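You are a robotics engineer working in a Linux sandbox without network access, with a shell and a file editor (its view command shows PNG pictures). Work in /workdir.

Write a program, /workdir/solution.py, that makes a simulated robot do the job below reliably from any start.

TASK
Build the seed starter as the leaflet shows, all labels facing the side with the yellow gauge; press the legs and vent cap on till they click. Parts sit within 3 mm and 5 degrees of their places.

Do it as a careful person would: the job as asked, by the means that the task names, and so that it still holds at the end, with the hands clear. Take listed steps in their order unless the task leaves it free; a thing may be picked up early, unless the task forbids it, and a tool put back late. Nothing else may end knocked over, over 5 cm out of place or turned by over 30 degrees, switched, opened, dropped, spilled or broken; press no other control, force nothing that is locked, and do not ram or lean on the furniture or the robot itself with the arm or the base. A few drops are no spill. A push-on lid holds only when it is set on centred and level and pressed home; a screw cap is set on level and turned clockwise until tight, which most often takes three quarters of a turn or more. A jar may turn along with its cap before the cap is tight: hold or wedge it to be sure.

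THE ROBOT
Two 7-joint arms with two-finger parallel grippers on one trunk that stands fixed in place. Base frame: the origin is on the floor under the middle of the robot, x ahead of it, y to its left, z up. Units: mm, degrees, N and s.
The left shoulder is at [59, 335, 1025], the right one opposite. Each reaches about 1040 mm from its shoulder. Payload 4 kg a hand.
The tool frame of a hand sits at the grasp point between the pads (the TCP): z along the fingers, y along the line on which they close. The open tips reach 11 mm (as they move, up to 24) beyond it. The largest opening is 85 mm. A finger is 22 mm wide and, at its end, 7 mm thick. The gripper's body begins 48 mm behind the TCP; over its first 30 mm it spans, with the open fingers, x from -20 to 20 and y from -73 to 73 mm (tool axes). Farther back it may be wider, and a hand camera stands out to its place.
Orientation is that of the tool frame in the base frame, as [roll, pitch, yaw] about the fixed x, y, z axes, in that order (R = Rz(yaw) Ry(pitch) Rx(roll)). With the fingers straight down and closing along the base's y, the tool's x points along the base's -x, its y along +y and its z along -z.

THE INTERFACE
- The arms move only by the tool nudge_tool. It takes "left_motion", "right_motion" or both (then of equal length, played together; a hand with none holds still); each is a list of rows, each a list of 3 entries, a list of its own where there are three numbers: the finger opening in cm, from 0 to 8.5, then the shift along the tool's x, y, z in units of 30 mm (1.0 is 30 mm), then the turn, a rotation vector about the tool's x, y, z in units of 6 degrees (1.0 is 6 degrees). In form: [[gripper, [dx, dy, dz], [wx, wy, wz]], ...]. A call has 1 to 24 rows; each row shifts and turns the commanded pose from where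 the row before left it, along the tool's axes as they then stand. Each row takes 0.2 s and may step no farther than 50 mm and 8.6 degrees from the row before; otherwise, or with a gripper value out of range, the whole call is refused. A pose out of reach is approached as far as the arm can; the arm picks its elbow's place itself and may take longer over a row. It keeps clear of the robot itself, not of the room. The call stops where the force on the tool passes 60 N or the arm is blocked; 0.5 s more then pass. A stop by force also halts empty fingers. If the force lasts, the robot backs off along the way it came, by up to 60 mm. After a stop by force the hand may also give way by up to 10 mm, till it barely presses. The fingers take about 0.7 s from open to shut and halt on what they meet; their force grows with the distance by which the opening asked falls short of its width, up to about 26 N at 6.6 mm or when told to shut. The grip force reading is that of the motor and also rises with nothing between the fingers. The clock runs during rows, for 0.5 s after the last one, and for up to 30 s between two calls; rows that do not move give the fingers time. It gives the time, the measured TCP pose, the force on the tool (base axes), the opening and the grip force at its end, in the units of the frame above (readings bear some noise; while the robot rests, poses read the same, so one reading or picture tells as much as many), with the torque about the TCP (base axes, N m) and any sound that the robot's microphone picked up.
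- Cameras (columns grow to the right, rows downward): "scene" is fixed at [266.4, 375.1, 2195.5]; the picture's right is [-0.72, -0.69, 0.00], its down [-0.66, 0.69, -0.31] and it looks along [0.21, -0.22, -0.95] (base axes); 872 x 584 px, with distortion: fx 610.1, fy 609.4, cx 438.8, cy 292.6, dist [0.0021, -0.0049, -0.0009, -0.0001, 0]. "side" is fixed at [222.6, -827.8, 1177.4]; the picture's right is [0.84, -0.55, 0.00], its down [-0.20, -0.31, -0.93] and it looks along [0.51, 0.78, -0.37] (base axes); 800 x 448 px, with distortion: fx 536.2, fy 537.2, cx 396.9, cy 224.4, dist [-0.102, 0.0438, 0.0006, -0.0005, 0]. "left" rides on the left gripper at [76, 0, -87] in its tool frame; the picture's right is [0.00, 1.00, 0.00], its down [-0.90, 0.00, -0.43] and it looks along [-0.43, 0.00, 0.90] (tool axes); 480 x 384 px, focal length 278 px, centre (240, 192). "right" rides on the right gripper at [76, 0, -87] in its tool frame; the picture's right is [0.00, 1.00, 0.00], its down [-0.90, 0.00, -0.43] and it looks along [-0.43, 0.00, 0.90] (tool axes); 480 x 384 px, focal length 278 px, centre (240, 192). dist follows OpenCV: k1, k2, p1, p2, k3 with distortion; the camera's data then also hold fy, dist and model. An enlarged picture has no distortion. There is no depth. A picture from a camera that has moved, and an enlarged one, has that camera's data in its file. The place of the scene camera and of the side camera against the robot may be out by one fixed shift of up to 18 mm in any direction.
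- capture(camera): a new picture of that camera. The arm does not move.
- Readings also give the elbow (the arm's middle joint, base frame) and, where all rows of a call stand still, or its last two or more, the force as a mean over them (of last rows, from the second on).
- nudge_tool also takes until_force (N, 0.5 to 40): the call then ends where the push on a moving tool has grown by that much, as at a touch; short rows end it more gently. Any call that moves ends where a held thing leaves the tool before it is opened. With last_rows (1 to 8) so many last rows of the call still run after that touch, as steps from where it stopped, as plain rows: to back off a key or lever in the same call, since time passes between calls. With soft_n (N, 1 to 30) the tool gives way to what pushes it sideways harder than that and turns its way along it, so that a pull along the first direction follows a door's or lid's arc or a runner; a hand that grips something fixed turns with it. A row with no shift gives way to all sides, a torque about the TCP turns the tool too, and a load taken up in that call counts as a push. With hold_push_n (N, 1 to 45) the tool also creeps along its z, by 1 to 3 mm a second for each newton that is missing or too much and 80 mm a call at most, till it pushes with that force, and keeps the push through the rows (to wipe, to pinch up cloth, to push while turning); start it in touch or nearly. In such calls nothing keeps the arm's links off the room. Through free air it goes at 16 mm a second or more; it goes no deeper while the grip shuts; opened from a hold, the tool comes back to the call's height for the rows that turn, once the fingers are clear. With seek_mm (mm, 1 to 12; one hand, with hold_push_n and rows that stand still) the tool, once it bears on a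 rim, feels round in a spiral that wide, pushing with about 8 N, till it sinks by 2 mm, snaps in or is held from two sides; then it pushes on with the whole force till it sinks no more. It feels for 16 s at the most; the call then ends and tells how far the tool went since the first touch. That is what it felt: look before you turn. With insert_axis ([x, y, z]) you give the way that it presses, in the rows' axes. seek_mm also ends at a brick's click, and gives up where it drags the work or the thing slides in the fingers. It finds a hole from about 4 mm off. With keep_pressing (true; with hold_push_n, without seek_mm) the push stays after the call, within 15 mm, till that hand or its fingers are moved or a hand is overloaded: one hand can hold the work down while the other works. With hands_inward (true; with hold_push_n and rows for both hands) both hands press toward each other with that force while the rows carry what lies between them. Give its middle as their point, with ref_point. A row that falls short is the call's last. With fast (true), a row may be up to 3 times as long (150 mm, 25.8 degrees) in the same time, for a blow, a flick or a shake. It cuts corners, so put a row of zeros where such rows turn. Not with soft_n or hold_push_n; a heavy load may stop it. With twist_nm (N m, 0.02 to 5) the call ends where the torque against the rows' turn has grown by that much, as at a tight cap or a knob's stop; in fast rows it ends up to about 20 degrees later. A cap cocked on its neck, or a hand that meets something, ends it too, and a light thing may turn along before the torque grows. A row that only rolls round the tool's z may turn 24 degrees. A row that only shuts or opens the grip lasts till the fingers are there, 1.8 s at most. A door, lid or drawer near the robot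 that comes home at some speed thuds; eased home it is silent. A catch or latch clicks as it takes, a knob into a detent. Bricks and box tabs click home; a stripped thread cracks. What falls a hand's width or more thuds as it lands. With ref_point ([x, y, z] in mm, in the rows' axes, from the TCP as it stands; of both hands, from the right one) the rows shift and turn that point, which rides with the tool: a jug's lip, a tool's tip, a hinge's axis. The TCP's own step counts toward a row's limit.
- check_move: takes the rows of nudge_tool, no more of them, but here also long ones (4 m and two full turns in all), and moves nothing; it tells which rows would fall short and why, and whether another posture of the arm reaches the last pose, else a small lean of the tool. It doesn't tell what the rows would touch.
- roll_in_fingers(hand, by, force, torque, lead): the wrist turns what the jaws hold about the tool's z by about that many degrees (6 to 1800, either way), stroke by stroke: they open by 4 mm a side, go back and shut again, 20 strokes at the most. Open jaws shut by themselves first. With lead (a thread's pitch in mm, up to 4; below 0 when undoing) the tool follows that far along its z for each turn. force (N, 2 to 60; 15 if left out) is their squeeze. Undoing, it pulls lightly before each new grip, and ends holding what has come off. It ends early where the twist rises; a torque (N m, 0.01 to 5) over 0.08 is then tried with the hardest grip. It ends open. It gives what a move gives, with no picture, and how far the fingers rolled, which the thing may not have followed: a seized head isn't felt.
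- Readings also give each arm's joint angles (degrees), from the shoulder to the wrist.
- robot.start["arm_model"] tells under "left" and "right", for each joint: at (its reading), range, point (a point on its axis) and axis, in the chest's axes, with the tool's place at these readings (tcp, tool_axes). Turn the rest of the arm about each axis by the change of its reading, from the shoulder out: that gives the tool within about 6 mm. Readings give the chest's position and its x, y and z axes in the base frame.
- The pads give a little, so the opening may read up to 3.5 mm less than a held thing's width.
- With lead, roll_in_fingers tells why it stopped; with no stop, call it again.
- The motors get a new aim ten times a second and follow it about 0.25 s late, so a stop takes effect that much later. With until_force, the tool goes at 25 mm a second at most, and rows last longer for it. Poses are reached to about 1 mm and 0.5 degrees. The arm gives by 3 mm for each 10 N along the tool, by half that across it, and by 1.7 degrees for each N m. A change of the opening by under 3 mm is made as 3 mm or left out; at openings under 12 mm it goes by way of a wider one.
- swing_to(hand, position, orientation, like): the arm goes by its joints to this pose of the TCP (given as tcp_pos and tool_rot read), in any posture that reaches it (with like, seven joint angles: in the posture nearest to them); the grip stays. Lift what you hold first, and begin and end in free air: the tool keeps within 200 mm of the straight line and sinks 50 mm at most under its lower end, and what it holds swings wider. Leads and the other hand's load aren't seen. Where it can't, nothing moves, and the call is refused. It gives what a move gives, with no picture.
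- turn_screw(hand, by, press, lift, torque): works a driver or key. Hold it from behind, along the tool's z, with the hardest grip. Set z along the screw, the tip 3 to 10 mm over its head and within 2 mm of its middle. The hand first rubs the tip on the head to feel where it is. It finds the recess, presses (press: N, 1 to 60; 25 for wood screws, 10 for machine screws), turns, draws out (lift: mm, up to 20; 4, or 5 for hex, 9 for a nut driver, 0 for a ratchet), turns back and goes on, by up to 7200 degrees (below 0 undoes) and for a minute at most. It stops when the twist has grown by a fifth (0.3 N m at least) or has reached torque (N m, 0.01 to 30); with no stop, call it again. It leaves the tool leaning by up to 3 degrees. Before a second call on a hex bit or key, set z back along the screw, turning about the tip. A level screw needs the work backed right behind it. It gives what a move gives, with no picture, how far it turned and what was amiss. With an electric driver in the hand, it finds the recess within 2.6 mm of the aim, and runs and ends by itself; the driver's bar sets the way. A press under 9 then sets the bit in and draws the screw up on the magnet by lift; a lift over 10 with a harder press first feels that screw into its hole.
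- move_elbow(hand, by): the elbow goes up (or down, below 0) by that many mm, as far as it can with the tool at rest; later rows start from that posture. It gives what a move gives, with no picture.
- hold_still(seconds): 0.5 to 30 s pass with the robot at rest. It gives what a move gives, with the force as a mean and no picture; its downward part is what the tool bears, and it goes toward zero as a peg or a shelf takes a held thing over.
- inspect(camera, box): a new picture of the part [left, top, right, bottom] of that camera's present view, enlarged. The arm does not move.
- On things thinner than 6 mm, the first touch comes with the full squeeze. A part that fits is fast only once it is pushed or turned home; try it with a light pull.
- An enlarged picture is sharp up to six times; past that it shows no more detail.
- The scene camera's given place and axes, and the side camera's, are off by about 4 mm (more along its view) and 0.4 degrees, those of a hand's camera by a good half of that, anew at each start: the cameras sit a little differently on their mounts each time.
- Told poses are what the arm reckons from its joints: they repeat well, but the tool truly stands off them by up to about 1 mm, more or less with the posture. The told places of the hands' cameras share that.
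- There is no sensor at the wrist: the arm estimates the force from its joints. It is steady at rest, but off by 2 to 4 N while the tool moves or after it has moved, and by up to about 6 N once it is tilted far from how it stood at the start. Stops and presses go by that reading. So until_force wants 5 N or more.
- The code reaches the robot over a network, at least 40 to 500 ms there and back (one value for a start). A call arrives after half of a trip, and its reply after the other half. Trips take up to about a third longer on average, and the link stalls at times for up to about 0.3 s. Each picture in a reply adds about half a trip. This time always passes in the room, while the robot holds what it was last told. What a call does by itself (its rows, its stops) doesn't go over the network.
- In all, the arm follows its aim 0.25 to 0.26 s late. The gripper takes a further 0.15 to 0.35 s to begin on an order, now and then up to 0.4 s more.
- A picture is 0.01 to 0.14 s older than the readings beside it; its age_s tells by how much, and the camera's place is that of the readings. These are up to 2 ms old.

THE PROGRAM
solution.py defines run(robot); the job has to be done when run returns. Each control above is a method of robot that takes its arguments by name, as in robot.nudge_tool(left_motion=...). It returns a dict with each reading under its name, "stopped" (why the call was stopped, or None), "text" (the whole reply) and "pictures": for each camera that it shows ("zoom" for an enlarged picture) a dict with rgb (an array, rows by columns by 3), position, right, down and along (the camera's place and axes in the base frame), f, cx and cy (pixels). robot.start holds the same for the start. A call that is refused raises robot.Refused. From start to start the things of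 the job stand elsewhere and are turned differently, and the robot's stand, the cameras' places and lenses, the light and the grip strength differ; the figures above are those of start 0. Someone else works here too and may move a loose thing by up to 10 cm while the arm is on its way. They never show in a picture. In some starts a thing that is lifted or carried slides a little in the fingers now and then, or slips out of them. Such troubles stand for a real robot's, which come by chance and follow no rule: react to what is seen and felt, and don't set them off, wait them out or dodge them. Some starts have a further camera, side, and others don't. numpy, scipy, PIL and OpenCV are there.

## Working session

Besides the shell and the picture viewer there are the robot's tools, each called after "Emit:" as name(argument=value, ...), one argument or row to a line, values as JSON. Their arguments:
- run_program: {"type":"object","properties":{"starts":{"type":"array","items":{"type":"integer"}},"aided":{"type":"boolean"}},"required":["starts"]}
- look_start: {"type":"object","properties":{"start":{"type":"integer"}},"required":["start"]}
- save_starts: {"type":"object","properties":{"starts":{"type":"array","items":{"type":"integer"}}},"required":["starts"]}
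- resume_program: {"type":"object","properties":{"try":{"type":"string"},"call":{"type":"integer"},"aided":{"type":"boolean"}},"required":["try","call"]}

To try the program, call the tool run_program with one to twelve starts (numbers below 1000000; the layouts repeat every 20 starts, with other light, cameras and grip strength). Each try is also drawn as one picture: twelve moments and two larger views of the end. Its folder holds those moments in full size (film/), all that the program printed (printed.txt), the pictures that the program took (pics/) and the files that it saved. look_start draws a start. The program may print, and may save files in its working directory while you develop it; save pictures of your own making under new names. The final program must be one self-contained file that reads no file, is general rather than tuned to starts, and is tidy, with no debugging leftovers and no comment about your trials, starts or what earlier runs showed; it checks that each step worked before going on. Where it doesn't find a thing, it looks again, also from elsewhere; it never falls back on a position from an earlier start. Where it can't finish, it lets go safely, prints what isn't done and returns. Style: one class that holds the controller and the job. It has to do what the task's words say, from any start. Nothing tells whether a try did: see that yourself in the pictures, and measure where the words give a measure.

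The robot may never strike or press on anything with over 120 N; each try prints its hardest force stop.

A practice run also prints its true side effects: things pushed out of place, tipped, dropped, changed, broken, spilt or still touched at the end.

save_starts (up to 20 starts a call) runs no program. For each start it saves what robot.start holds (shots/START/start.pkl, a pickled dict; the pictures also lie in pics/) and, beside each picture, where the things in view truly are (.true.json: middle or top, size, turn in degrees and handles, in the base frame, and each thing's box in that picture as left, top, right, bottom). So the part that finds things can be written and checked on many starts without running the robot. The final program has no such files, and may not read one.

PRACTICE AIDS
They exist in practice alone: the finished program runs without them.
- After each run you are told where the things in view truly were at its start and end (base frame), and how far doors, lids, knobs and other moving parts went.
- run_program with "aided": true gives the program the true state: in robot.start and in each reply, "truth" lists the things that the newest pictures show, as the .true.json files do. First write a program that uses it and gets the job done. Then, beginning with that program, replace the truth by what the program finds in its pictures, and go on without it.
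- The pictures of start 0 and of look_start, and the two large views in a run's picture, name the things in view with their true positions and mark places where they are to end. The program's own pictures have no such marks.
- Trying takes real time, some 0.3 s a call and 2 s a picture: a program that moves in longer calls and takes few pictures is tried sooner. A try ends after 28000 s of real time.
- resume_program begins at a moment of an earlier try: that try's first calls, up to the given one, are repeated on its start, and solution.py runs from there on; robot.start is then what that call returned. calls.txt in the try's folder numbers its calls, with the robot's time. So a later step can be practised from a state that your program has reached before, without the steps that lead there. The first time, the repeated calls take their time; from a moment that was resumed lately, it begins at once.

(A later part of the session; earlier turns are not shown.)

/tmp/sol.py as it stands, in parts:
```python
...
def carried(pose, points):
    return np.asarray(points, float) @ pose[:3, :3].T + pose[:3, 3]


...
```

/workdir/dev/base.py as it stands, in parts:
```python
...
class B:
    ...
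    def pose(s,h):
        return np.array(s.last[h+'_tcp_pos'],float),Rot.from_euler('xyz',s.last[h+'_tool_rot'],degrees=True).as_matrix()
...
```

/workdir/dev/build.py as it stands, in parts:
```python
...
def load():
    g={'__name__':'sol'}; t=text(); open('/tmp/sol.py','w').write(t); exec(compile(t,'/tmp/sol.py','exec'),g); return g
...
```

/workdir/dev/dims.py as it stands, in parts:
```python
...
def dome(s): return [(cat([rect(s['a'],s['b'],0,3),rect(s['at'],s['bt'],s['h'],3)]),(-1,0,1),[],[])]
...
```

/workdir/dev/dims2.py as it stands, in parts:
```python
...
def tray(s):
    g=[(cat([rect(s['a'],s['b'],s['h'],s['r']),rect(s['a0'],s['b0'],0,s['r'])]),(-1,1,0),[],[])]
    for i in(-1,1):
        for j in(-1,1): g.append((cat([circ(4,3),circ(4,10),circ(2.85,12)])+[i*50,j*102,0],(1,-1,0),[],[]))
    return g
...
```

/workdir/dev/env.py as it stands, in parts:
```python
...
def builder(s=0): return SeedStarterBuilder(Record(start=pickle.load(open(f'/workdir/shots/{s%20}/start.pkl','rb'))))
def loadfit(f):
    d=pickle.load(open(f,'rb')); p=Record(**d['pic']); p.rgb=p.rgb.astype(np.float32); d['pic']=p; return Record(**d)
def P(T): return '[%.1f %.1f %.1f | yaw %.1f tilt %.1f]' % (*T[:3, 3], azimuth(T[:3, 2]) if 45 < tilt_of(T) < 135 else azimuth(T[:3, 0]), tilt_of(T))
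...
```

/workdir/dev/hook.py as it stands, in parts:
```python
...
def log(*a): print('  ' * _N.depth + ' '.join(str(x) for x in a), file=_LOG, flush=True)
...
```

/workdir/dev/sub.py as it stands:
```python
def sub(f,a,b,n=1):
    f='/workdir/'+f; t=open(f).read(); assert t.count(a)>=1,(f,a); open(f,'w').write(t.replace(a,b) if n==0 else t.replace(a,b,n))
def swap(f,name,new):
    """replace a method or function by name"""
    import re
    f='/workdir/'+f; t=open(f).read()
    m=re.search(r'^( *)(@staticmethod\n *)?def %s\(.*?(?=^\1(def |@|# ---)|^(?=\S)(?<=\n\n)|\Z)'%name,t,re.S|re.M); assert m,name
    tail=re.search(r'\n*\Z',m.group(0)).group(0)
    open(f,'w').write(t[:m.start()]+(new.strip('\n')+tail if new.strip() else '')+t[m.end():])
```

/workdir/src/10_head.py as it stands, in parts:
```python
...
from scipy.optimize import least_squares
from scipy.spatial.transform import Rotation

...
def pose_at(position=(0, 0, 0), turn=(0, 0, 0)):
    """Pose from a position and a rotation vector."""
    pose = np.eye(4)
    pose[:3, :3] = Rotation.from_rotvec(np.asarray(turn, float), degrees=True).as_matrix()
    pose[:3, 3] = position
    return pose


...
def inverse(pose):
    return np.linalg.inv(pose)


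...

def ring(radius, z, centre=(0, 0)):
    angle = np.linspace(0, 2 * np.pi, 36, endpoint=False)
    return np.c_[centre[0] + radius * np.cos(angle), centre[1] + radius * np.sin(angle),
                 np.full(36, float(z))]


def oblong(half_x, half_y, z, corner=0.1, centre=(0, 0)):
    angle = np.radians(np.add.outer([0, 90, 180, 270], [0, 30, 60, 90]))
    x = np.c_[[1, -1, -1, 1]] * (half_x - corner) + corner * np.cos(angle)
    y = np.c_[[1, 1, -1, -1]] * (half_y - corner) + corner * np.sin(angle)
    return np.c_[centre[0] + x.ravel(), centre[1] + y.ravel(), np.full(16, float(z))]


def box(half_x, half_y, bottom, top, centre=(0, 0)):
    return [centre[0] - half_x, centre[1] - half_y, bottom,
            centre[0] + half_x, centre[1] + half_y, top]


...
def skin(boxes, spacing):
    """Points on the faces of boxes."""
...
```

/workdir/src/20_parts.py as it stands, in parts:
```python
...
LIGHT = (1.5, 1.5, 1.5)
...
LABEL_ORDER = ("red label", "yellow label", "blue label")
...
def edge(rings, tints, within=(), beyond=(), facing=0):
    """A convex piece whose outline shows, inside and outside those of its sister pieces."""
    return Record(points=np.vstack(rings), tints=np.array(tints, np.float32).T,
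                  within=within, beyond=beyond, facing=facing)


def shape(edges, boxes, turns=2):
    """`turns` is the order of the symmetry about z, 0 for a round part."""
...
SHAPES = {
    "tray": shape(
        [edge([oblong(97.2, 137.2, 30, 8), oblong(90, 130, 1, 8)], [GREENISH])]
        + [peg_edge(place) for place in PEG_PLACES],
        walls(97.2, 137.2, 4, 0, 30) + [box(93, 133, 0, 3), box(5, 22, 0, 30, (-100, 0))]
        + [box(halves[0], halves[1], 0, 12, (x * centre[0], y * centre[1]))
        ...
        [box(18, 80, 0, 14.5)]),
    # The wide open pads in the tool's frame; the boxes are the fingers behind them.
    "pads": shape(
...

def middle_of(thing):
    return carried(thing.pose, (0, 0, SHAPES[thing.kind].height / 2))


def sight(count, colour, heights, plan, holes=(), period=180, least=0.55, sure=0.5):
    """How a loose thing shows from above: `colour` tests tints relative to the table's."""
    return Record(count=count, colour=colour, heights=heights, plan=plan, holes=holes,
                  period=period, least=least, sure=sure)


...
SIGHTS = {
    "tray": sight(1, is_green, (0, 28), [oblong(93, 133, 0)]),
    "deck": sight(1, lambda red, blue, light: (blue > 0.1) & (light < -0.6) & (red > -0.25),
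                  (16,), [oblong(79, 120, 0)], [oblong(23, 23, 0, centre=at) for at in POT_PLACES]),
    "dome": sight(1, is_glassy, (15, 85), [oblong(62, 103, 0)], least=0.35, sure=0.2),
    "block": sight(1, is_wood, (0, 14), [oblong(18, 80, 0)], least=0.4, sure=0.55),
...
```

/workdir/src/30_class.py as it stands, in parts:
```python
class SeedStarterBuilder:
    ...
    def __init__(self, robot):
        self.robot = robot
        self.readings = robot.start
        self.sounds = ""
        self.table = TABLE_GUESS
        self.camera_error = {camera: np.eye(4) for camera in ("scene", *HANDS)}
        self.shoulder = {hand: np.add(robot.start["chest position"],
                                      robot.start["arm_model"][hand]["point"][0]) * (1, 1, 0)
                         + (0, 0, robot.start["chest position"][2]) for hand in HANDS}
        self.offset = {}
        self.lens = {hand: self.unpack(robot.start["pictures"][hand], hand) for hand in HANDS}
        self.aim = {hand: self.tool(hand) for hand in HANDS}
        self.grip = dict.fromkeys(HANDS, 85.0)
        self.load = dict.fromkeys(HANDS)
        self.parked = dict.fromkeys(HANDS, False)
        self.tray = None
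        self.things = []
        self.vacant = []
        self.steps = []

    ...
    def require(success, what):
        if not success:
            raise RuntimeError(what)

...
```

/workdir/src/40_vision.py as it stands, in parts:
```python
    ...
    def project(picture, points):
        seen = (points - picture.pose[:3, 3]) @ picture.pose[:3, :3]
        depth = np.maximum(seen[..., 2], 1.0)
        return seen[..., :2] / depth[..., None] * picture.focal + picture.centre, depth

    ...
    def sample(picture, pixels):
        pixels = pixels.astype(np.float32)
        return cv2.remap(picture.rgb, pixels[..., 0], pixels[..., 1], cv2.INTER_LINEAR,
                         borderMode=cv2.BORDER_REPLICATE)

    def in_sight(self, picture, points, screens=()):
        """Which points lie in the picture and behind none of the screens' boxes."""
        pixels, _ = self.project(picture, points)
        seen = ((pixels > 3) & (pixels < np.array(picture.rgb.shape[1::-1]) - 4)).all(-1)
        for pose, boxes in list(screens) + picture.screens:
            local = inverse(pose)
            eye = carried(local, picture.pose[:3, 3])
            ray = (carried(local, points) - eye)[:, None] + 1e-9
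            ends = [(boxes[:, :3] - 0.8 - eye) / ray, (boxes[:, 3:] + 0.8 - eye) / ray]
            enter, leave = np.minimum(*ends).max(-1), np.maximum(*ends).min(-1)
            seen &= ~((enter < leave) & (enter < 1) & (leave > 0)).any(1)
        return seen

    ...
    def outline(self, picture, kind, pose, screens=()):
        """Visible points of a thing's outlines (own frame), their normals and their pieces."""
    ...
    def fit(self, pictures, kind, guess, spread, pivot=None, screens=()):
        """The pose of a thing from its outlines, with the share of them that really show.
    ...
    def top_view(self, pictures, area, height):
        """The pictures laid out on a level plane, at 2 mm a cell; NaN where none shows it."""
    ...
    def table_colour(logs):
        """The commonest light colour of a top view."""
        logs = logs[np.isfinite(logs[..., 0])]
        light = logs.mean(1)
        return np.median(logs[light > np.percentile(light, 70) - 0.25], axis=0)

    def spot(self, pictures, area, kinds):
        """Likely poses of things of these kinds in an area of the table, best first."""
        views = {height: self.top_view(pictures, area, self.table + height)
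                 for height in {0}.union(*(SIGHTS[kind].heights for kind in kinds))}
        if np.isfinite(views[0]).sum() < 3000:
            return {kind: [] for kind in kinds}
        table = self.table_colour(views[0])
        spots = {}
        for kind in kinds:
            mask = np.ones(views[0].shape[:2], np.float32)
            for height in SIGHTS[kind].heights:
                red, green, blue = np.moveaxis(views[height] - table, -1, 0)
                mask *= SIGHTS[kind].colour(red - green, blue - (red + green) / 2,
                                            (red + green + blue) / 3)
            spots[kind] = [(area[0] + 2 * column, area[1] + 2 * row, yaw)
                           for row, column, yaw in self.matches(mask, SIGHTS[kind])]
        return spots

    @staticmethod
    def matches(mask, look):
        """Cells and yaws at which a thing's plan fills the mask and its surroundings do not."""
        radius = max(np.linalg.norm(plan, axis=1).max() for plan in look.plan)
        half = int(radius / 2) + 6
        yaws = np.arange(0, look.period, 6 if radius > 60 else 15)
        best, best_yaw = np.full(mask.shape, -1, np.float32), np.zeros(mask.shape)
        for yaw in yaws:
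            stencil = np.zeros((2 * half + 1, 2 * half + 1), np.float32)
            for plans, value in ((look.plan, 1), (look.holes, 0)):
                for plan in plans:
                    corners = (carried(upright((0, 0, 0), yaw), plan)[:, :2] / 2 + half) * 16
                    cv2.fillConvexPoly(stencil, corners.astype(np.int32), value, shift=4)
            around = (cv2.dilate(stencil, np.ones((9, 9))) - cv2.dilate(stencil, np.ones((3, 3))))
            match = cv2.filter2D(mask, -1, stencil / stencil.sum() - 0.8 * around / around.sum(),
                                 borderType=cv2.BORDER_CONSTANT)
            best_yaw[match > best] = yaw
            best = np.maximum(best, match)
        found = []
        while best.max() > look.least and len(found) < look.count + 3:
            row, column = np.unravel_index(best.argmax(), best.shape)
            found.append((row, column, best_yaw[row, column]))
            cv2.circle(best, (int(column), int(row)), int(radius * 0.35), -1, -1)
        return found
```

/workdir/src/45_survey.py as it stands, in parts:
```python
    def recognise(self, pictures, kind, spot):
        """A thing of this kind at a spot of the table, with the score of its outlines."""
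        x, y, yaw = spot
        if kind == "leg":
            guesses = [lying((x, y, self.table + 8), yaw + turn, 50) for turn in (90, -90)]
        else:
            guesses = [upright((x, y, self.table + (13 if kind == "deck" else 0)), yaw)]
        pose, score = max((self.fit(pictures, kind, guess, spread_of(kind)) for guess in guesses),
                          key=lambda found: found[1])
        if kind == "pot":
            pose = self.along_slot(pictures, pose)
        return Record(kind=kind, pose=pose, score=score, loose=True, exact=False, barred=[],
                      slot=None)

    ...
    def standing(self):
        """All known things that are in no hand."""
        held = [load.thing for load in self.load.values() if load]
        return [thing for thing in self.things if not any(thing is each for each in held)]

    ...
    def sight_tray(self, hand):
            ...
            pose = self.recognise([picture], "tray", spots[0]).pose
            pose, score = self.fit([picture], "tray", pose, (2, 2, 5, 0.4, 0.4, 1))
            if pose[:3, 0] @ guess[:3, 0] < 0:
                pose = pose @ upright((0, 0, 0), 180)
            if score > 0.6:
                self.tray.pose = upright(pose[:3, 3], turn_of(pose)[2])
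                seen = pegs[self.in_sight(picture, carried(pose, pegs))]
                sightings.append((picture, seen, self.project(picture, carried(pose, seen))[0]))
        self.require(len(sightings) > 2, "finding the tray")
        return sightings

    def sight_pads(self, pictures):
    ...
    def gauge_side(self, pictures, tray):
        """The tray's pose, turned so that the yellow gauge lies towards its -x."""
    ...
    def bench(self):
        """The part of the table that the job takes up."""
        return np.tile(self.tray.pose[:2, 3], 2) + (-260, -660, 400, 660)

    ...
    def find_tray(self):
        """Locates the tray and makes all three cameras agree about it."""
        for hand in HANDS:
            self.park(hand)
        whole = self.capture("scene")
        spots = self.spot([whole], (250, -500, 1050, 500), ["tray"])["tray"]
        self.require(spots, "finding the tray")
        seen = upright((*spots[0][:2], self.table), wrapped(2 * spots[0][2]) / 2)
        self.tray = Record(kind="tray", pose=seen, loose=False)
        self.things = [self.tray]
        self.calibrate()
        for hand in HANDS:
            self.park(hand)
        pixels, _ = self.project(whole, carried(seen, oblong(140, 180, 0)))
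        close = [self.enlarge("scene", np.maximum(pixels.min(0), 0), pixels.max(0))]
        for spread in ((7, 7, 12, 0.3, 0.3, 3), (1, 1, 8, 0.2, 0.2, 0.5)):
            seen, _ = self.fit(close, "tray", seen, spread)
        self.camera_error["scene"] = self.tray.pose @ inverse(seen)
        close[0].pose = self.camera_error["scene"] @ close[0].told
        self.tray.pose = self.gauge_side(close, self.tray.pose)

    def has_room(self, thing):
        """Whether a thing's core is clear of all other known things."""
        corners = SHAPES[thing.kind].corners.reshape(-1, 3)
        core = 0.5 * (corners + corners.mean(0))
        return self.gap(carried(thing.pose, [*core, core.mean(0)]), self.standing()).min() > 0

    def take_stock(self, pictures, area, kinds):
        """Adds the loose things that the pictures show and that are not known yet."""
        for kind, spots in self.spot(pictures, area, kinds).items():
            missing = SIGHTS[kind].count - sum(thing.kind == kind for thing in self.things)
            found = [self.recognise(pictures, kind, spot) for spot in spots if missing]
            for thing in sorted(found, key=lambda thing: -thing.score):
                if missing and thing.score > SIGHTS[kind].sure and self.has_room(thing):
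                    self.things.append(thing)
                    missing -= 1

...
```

```bash
cd /workdir
cat > /tmp/t.py <<'E'
import sys; sys.path.insert(0,'dev')
from env import *
from scipy.spatial import ConvexHull
import collections
def surf(kind,n=400):
    pts=SHAPES[kind].edges[0].points; H=ConvexHull(pts); tri=pts[H.simplices]
    A=np.linalg.norm(np.cross(tri[:,1]-tri[:,0],tri[:,2]-tri[:,0]),axis=1); r=np.random.default_rng(0)
    k=r.choice(len(A),n,p=A/A.sum()); w=r.dirichlet((1,1,1),n); p=(tri[k]*w[...,None]).sum(1); return pts.mean(0)+(p-pts.mean(0))*.85,H.equations[k,:3]
def tint(l): r,g,b=l.T; return np.c_[r-g,b-(r+g)/2,(r+g+b)/3]
R=collections.defaultdict(list)
for r in ('015_start0','015_start1','015_start2','015_start3','012_start6'):
    b=builder(0); W={}
    for k in (2,12):
        d=loadfit(f'runs/{r}/f{k:03d}.pkl'); v=b.top_view([d.pic],np.tile(d.pose[:2,3],2)+(-200,-240,200,240),740); W[d.pic.camera]=b.table_colour(v)
    import re
    fs=[(f,k) for f,k,s in re.findall(r'(f\d+) ([a-z ]+) (\d\.\d\d) ',open(f'runs/{r}/log.txt').read()) if float(s)>(.7 if k in('rack','deck','pot') else .9)]
    cnt=collections.Counter()
    for f,k in fs[::2]:
        cnt[k]+=1
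        if k in('dome','peg') or cnt[k]>14: continue
        d=loadfit(f'runs/{r}/{f}.pkl'); p,n=surf(k); w=carried(d.pose,p); nn=n@d.pose[:3,:3].T; v=d.pic.pose[:3,3]-w; v/=np.linalg.norm(v,axis=1)[:,None]
        ok=((nn*v).sum(1)>.25)&b.in_sight(d.pic,w,d.screens)
        if k=='deck': ok&=(abs(p[:,0])<8)|(abs(p[:,1])>88)
        if 'label' in k: ok&=p[:,2]>40
        if not ok.any(): continue
        t=tint(np.log(b.sample(d.pic,b.project(d.pic,w[ok])[0][None])[0]+8)-W[d.pic.camera])
        if k=='pot': top=n[ok,2]>.9; R['soil',r].append(t[top]); R['clay',r].append(t[~top])
        else: R[k,r].append(t)
        g=np.stack(np.meshgrid(np.arange(20,460,20),np.arange(10,170,20)),-1); 
for (k,r),v in sorted(R.items()):
    v=np.vstack(v); q=np.percentile(v,[15,50,85],axis=0); print('%-12s %s n=%4d'%(k,r[-1],len(v)),' | '.join('%5.2f %5.2f %5.2f'%tuple(c) for c in q.T))
E
python /tmp/t.py
```

```text
blue label   6 n=  89 -0.32 -0.26 -0.20 |  0.51  0.57  0.61 | -0.36 -0.26 -0.22
blue label   0 n=1148 -0.43 -0.31 -0.22 |  0.49  0.58  0.70 | -0.61 -0.44 -0.22
blue label   1 n=  93 -0.45 -0.32 -0.26 |  0.54  0.60  0.68 | -0.45 -0.33 -0.09
blue label   2 n= 153 -0.44 -0.41 -0.37 |  0.59  0.63  0.65 | -0.33 -0.17 -0.10
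blue label   3 n= 257 -0.38 -0.29 -0.22 |  0.50  0.58  0.65 | -0.51 -0.38 -0.31
cap          0 n= 126 -0.46 -0.45 -0.43 |  0.09  0.11  0.12 | -0.77 -0.74 -0.71
cap          1 n= 152 -0.43 -0.40 -0.37 |  0.08  0.10  0.11 | -0.99 -0.74 -0.71
cap          3 n= 126 -0.44 -0.42 -0.41 |  0.11  0.12  0.13 | -0.74 -0.68 -0.66Traceback (most recent call last):
  File "/tmp/t.py", line 31, in <module>
    v=np.vstack(v); q=np.percentile(v,[15,50,85],axis=0); print('%-12s %s n=%4d'%(k,r[-1],len(v)),' | '.join('%5.2f %5.2f %5.2f'%tuple(c) for c in q.T))
                      ~~~~~~~~~~~~~^^^^^^^^^^^^^^^^^^^^^
    return _quantile_unchecked(
        a, q, axis, out, overwrite_input, method, keepdims, weights)
    return _ureduce(a,
                    func=_quantile_ureduce_func,
    ...<5 lines>...
                    overwrite_input=overwrite_input,
                    method=method)
    r = func(a, **kwargs)
    result = _quantile(arr,
                       quantiles=q,
    ...<2 lines>...
                       out=out,
                       weights=wgt)
    slices_having_nans = np.isnan(arr[-1, ...])
                                  ~~~^^^^^^^^^
IndexError: index -1 is out of bounds for axis 0 with size 0
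```

```bash
cd /workdir && python - <<'E'
t=open('/tmp/t.py').read()
t=t[:t.index("for (k,r),v in sorted")]+'''
A=collections.defaultdict(list)
for (k,r),v in R.items(): A[k]+=v
for k,v in sorted(A.items()):
    v=np.vstack(v); q=np.percentile(v,[10,50,90],axis=0); print('%-12s n=%4d'%(k,len(v)),' | '.join('%5.2f %5.2f %5.2f'%tuple(c) for c in q.T))
'''
t=t.replace("(.7 if k in('rack','deck','pot') else .9)","(.7 if k in('rack','deck','pot') else .9)").replace("fs[::2]","fs")
open('/tmp/t.py','w').write(t)
E
python /tmp/t.py
```

```text
blue label   n=2209 -0.43 -0.29 -0.19 |  0.47  0.56  0.67 | -0.54 -0.39 -0.17
cap          n= 820 -0.45 -0.41 -0.28 |  0.08  0.10  0.13 | -1.15 -0.75 -0.65
clay         n= 907  0.40  0.44  0.50 | -0.42 -0.35 -0.29 | -0.94 -0.70 -0.33
deck         n=1710 -0.09 -0.08 -0.05 |  0.22  0.25  0.27 | -0.97 -0.77 -0.51
leg          n=7149 -0.08 -0.05 -0.03 |  0.12  0.15  0.18 | -0.50  0.16  0.40
rack         n=4085  0.14  0.19  0.26 | -0.38 -0.29 -0.19 | -0.73 -0.33 -0.10
red label    n=2672  0.60  0.71  0.87 | -0.53 -0.48 -0.41 | -0.93 -0.73 -0.50
soil         n=4166  0.20  0.22  0.25 | -0.19 -0.15 -0.11 | -1.23 -0.92 -0.60
tray         n=10860 -0.43 -0.41 -0.36 |  0.10  0.12  0.14 | -0.91 -0.65 -0.54
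yellow label n=2713  0.13  0.15  0.17 | -1.24 -1.01 -0.83 | -0.67 -0.48 -0.27
```

```bash
cd /workdir && python - <<'E'
import sys; sys.path.insert(0,'dev')
from sub import *
sub('src/10_head.py','from scipy.spatial.transform','from scipy.spatial import ConvexHull\nfrom scipy.spatial.transform')
sub('src/10_head.py','''def ring(radius''','''def unit(vectors):
    return vectors / (np.linalg.norm(vectors, axis=-1, keepdims=True) + 1e-9)


def crossing(boxes, eye, rays):
    """How far along each ray it first enters one of the boxes; infinite if it misses them."""
    rays = rays[..., None, :] + 1e-9
    ends = [(boxes[:, :3] - eye) / rays, (boxes[:, 3:] - eye) / rays]
    enter, leave = np.minimum(*ends).max(-1), np.maximum(*ends).min(-1)
    return np.where((enter < leave) & (leave > 0), enter, np.inf).min(-1)


def ring(radius''')
sub('src/40_vision.py','''            ray = (carried(local, points) - eye)[:, None] + 1e-9
            ends = [(boxes[:, :3] - 0.8 - eye) / ray, (boxes[:, 3:] + 0.8 - eye) / ray]
            enter, leave = np.minimum(*ends).max(-1), np.maximum(*ends).min(-1)
            seen &= ~((enter < leave) & (enter < 1) & (leave > 0)).any(1)
''','''            seen &= crossing(boxes + np.repeat((-0.8, 0.8), 3), eye,
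                             carried(local, points) - eye) > 1
''')
sub('src/20_parts.py','''def sight(count, colour''','''# Red against green, blue against both, and lightness, all relative to the table; with spreads.
MATERIALS = {
    "table": ((0.02, -0.03, -0.15), (0.06, 0.07, 0.45)),
    "wood": ((0.19, -0.29, -0.35), (0.06, 0.08, 0.35)),
    "clay": ((0.44, -0.35, -0.7), (0.08, 0.08, 0.4)),
    "soil": ((0.22, -0.15, -0.95), (0.05, 0.05, 0.3)),
    "green": ((-0.41, 0.11, -0.75), (0.1, 0.06, 0.4)),
    "slate": ((-0.08, 0.25, -0.85), (0.05, 0.06, 0.25)),
    "white": ((-0.05, 0.15, 0.1), (0.04, 0.045, 0.35)),
    "red": ((0.72, -0.48, -0.73), (0.12, 0.08, 0.35)),
    "yellow": ((0.15, -1.0, -0.48), (0.08, 0.2, 0.35)),
    "blue": ((-0.3, 0.57, -0.39), (0.1, 0.1, 0.35)),
}
MADE_OF = {"tray": "green", "cap": "green", "deck": "slate", "pot": "clay", "rack": "wood",
           "block": "wood", "slats": "table", "leg": "white", "peg": "white", "dome": "white",
           **{kind: kind.split()[0] for kind in LABEL_ORDER}}
COUNTS = {"tray": 1, "deck": 1, "dome": 1, "block": 1, "rack": 1, "pot": 6, "cap": 1, "leg": 4,
          **dict.fromkeys(LABEL_ORDER, 2)}


@lru_cache(maxsize=None)
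def patches(kind):
    """Equal patches on a part's hull: places about its middle, normals and materials."""
    model, chance = SHAPES[kind], np.random.default_rng(0)
    hull = ConvexHull(model.points)
    corners = model.points[hull.simplices]
    areas = np.linalg.norm(np.cross(*np.moveaxis(corners[:, 1:] - corners[:, :1], 1, 0)), axis=1)
    faces = chance.choice(len(areas), 4000, p=areas / areas.sum())
    points = (corners[faces] * chance.dirichlet((1, 1, 1), 4000)[..., None]).sum(1)
    solid = ((points[:, None, :2] > model.boxes[:, :2] - 1)
             & (points[:, None, :2] < model.boxes[:, 3:5] + 1)).all(-1).any(1)
    chosen, apart = [], np.where(solid, np.inf, 0)
    for _ in range(160):
        chosen.append(apart.argmax())
        spot = np.c_[points, 4 * hull.equations[faces, :3]]
        apart = np.minimum(apart, np.linalg.norm(spot - spot[chosen[-1]], axis=1))
    normals = hull.equations[faces[chosen], :3]
    return Record(points=points[chosen] - (0, 0, model.height / 2), normals=normals,
                  soil=((kind == "pot") & (normals[:, 2] > 0.9)).astype(int))


def sight(colour''')
t=open('src/20_parts.py').read()
import re
t=t.replace('return Record(count=count, colour=colour,','return Record(colour=colour,')
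t=re.sub(r'sight\(\d, ','sight(',t)
t=t.replace('''    # The wide open pads''','''    "slats": shape([edge([oblong(90, 130, 14)], [LIGHT])],
                   [box(90, 14, 0, 14, (0, y)) for y in (-105, 105)]
                   + [box(14, 120, 0, 14, (x, 0)) for x in (-80, 80)]),
    # The wide open pads''')
open('src/20_parts.py','w').write(t)
sub('src/40_vision.py','self.matches(mask, SIGHTS[kind])]','self.matches(mask, kind)]')
sub('src/40_vision.py','''def matches(mask, look):
        """Cells and yaws at which a thing's plan fills the mask and its surroundings do not."""
''','''def matches(mask, kind):
        """Cells and yaws at which a thing's plan fills the mask and its surroundings do not."""
        look = SIGHTS[kind]
''')
sub('src/40_vision.py','look.count + 3','COUNTS[kind] + 3')
sub('src/45_survey.py','SIGHTS[kind].count - sum(thing.kind == kind for thing in self.things)','self.missing(kind)')
sub('src/30_class.py','''        self.vacant = []
''','''        self.trail = {}
        self.white = {}
''')
sub('src/45_survey.py','''        self.require(len(sightings) > 2, "finding the tray")
''','''        self.require(len(sightings) > 2, "finding the tray")
        self.note_white([each[0] for each in sightings])
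''')
sub('src/45_survey.py','''        self.tray.pose = self.gauge_side(close, self.tray.pose)
''','''        self.tray.pose = self.gauge_side(close, self.tray.pose)
        self.note_white(close)

    def note_white(self, pictures):
        """Notes how the table round the tray shows in a camera, as a standard for colours."""
        area = np.tile(self.tray.pose[:2, 3], 2) + (-190, -280, 150, 280)
        self.white[pictures[0].camera] = self.table_colour(
            self.top_view(pictures, area, self.table))
''')
swap('src/45_survey.py','forget','''
    def missing(self, kind):
        return COUNTS[kind] - sum(thing.kind == kind for thing in self.things)

    def forget(self, thing):
        self.things = [other for other in self.things if other is not thing]
        self.trail[thing.kind] = thing.pose
''')
sub('src/45_survey.py','''        return Record(kind=kind, pose=pose, score=score, loose=True, exact=False, barred=[],
                      slot=None)''','''        return part(kind, pose, score=score)''')
sub('src/20_parts.py','''def middle_of(thing)''','''def part(kind, pose, loose=True, exact=False, slot=None, score=1.0):
    """A known thing; `slot` is its place in the rack and `barred` lists grasps that failed."""
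    return Record(kind=kind, pose=pose, loose=loose, exact=exact, slot=slot, score=score, barred=[])


def middle_of(thing)''')
sub('src/45_survey.py','Record(kind="tray", pose=seen, loose=False)','part("tray", seen, loose=False)')
E
cat > src/47_strays.py <<'E'

    # ---------------------------------------------------------- finding parts in any position

    def expected(self, picture):
        """For each pixel, the depth and the material of what is known to be there."""
        height, width = picture.rgb.shape[:2]
        pixels = np.stack(np.meshgrid(np.arange(0.5, width, 2), np.arange(0.5, height, 2)), -1)
        rays = np.dstack([(pixels - picture.centre) / picture.focal,
                          np.ones(pixels.shape[:2])]) @ picture.pose[:3, :3].T
        eye = picture.pose[:3, 3]
        depth = (self.table - eye[2]) / np.minimum(rays[..., 2], -0.01)
        material = np.zeros(depth.shape, int)
        names = list(MATERIALS)
        solids = [(pose, boxes + np.repeat((-2, 2), 3), "slate") for pose, boxes in picture.screens]
        for thing in self.standing():
            solids.append((thing.pose, SHAPES[thing.kind].boxes, MADE_OF[thing.kind]))
            if thing.kind == "pot":
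                solids.append((thing.pose, np.array([box(25, 25, 60, 61.2)]), "soil"))
        solids.append((self.tray.pose, np.array([box(5, 24, 0, 31, (-101, 0))]), "yellow"))
        for pose, boxes, name in solids:
            corners = self.project(picture, carried(pose, skin(boxes, 500)))[0] / 2
            (left, top), (right, bottom) = np.clip([corners.min(0), corners.max(0) + 2], 0,
                                                   width).astype(int)
            window = np.s_[top:bottom, left:right]
            hit = crossing(boxes, carried(inverse(pose), eye), rays[window] @ pose[:3, :3])
            material[window][hit < depth[window]] = names.index(name)
            depth[window] = np.minimum(depth[window], hit)
        return (each.repeat(2, 0).repeat(2, 1)[:height, :width] for each in (depth, material))

    def evidence(self, picture, kind):
        """Maps that are 1 where a part's colours show unexplained and -1 where they don't show."""
        red, green, blue = np.moveaxis(np.log(picture.rgb + 8) - self.white[picture.camera], -1, 0)
        tints = np.dstack([red - green, blue - (red + green) / 2, (red + green + blue) / 3])
        shown = np.argmin([(((tints - mean) / spread) ** 2).sum(-1)
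                           for mean, spread in MATERIALS.values()], 0)
        depth, known = self.expected(picture)
        scale = picture.focal[0] / np.median(depth)
        disc = cv2.getStructuringElement(cv2.MORPH_ELLIPSE, (2 * int(2.5 * scale) + 1,) * 2)
        maps = []
        for name in (MADE_OF[kind], "soil")[:1 + (kind == "pot")]:
            number = list(MATERIALS).index(name)
            mask = cv2.morphologyEx((shown == number).astype(np.uint8), cv2.MORPH_CLOSE, disc)
            explained = cv2.dilate((known == number).astype(np.uint8), disc)
            maps.append(np.where(mask, 1.0 - explained, -1.0).astype(np.float32))
        return Record(picture=picture, maps=np.array(maps), depth=depth, scale=scale)

    def clues(self, pictures, kind):
        """Places on the bench where a part's colour shows unexplained, likeliest first."""
        found, area = [], self.bench()
        size = np.sort(np.ptp(SHAPES[kind].points, axis=0))[1] / 3
        for picture in pictures:
            view = self.evidence(picture, kind)
            mask = np.maximum(view.maps, 0).max(0)
            peaks = (cv2.GaussianBlur(mask, (0, 0), size * view.scale)
                     - cv2.blur(mask, (int(14 * size * view.scale),) * 2))
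            for _ in range(12):
                row, column = np.unravel_index(peaks.argmax(), peaks.shape)
                point = carried(picture.pose, view.depth[row, column] * np.r_[
                    ((column, row) - picture.centre) / picture.focal, 1])
                away = np.linalg.norm((point - self.trail.get(kind, pose_at(point))[:3, 3])[:2])
                if (peaks[row, column] > 0.12 and point[2] < self.table + 170
                        and (point[:2] > area[:2]).all() and (point[:2] < area[2:]).all()):
                    found.append((away / 400 - peaks[row, column], len(found), point))
                cv2.circle(peaks, (int(column), int(row)), int(5 * size * view.scale), 0, -1)
        return [point for _, _, point in sorted(found)]

    def backing(self, view, maps, points, layers=0):
        """The evidence at points; none where something known hides them."""
        pixels, depth = self.project(view.picture, points)
        size = np.array(view.depth.shape[::-1])
        column, row = np.moveaxis(np.clip(pixels + 0.5, 0, size - 1).astype(int), -1, 0)
        seen = ((pixels > 0) & (pixels < size - 1)).all(-1) & (depth < view.depth[row, column] + 9)
        return maps[layers, row, column] * seen

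    def cover(self, views, blurred, kind, middles, turns):
        """For each trial pose, how much of the part's area lies on its colours."""
        hull = patches(kind)
        across = turns.as_matrix().transpose(0, 2, 1).astype(np.float32)
        points, normals = hull.points @ across + middles[:, None], hull.normals @ across
        total = -np.maximum(self.table - 2 - points[..., 2].min(1), 0) / 40
        for view, maps in zip(views, blurred):
            facing = normals @ unit(view.picture.pose[:3, 3] - middles)[..., None]
            total = total + 4 / len(views) * np.mean(
                np.maximum(facing[..., 0], 0) * self.backing(view, maps, points, hull.soil), 1)
        return total

    def match_colours(self, pictures, kind, point):
        """Poses near a point at which a part covers its colours in all pictures, best first."""
        views = [self.evidence(picture, kind) for picture in pictures]
        chance = np.random.default_rng(0)
        size = np.linalg.norm(patches(kind).points, axis=1).max()

        def blurred(width):
            return [np.array([cv2.GaussianBlur(each, (0, 0), width * view.scale)
                              for each in view.maps]) for view in views]
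        middles = chance.uniform((-60, -60, 0), (60, 60, 130), (40000, 3)) + (*point[:2], self.table)
        rough = blurred(size / 8)
        merit = sum(self.backing(view, maps.max(0)[None] + 0.5, middles)
                    for view, maps in zip(views, rough))
        middles = middles[np.argsort(-merit)[:500]].repeat(6, 0)
        turns = Rotation.random(len(middles), random_state=chance)
        best = np.argsort(-self.cover(views, rough, kind, middles, turns))[:48]
        middles, turns = middles[best], turns[best]
        for share in np.repeat((1, 0.6, 0.35, 0.2, 0.1, 0.05), 3):
            steps = chance.normal(size=(len(middles), 24, 6)) * share
            steps[:, 0] = 0
            steps = steps.reshape(-1, 6)
            index = np.arange(len(middles)).repeat(24)
            middles = middles[index] + steps[:, :3] * size / 6
            turns = Rotation.from_rotvec(steps[:, 3:] * 0.35) * turns[index]
            merit = self.cover(views, blurred(size * share / 12), kind, middles, turns)
            best = merit.reshape(-1, 24).argmax(1) + np.arange(0, len(merit), 24)
            best = best[np.argsort(-merit[best])[:max(len(best) - 2, 1)]]
            middles, turns = middles[best], turns[best]
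        return merit[best[0]], [
            pose_at(middle, turn) @ pose_at((0, 0, -SHAPES[kind].height / 2))
            for middle, turn in zip(middles, turns.as_rotvec(degrees=True))]

    def identify(self, pictures, kind, point):
        """The part that the pictures show near a point, however it lies, or None."""
        merit, poses = self.match_colours(pictures, kind, point)
        if merit < 0.2:
            return None
        middle = pose_at((0, 0, SHAPES[kind].height / 2))
        flip = middle @ pose_at(turn=(180, 0, 0)) @ inverse(middle)
        guesses = []
        for pose in poses:
            if len(guesses) < 6 and all(pose[:3, 2] @ other[:3, 2] < 0.98 for other in guesses):
                guesses += [pose, pose @ flip]
        screens = self.screens(part(kind, poses[0]))
        pose, score = max((self.fit(pictures, kind, guess, (1.5, 1.5, 1.5, 3, 3, 3), None, screens)
                           for guess in guesses), key=lambda found: found[1])
        return part(kind, pose, exact=True, score=score) if score > 0.4 else None
E
cat > /tmp/t.py <<'E'
import sys; sys.path.insert(0,'dev')
from env import *
r='runs/015_start0'; b=builder(0)
st=pickle.load(open(sorted(glob.glob(r+'/state*.pkl'),key=lambda f:int(f.split('state')[1][:-4]))[-2],'rb')); vars(b).update(st); b.trail={}; b.white={}
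b.things=[t for t in b.things if not(t.loose and 'label' in t.kind)]
for k in (2,12): b.note_white([loadfit(f'{r}/f{j:03d}.pkl').pic for j in range(k,k+10,2)])
import re
L=open(r+'/log.txt').read().split('\n')
fs=[L[i+1].split()[0] for i,l in enumerate(L) if '> read_rack' in l and L[i+1].strip().startswith('f')]
ps=[]
for f in fs[-10:]:
    p=loadfit(f'{r}/{f}.pkl').pic
    if all(np.linalg.norm(p.pose-q.pose)>30 for q in ps): ps.append(p)
print(len(ps),[p.camera for p in ps],b.white)
ims=[np.ascontiguousarray(p.rgb[:,:,::-1].astype(np.uint8)) for p in ps]
for kind in LABEL_ORDER:
    t0=time.time(); cl=b.clues(ps[-1:],kind); print(kind,'%.1fs'%(time.time()-t0),[c.round() for c in cl])
    for c in cl[:3]:
        t0=time.time(); th=b.identify(ps,kind,c); print('  %.1fs'%(time.time()-t0),th and (P(th.pose),middle_of(th),th.score))
        if th:
            b.things.append(th)
            for p,im in zip(ps,ims):
                for u in b.project(p,carried(th.pose,b.outline(p,kind,th.pose)[0]))[0]: cv2.circle(im,tuple(u.round().astype(int)),1,(255,255,255),-1)
cv2.imwrite('/tmp/m.png',np.hstack(ims))
E
python /tmp/t.py
```

```text
2 ['right', 'left'] {'right': array([5.06, 4.99, 4.83], dtype=float32), 'left': array([5.17, 5.07, 4.91], dtype=float32)}
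red label 0.1s [array([ 646., -233.,  766.]), array([ 713., -166.,  742.]), array([ 651., -205.,  767.]), array([ 676., -162.,  742.])]
  0.9s ('[641.6 -251.6 765.4 | yaw 75.8 tilt 87.3]', array([ 651.39, -212.83,  767.26]), 0.7766497461928934)
  0.9s ('[657.0 -169.9 758.7 | yaw 3.1 tilt 102.1]', array([ 696.09, -167.85,  750.28]), 0.5388349514563107)
  0.7s None
yellow label 0.1s [array([ 667., -170.,  742.]), array([ 656., -143.,  742.]), array([ 807., -132.,  746.]), array([ 789., -168.,  742.]), array([ 807., -107.,  762.])]
  1.0s ('[736.0 -203.6 778.6 | yaw 91.0 tilt 52.7]', array([ 735.4 , -171.84,  802.83]), 1.0)
  0.7s ('[641.0 -201.6 790.0 | yaw 82.8 tilt 124.6]', array([ 645.12, -168.95,  767.34]), 0.9248554913294798)
  0.6s None
blue label 0.1s [array([ 669., -404.,  742.]), array([ 692., -250.,  742.]), array([ 621., -390.,  765.]), array([ 672., -278.,  742.]), array([ 715., -222.,  742.])]
  0.8s ('[622.3 -394.8 748.1 | yaw -9.2 tilt 17.7]', array([ 625.15, -383.03,  786.24]), 0.9669421487603306)
  0.8s ('[660.7 -284.0 741.0 | yaw 46.6 tilt 90.1]', array([ 688.18, -254.92,  740.95]), 1.0)
  0.6s None
```

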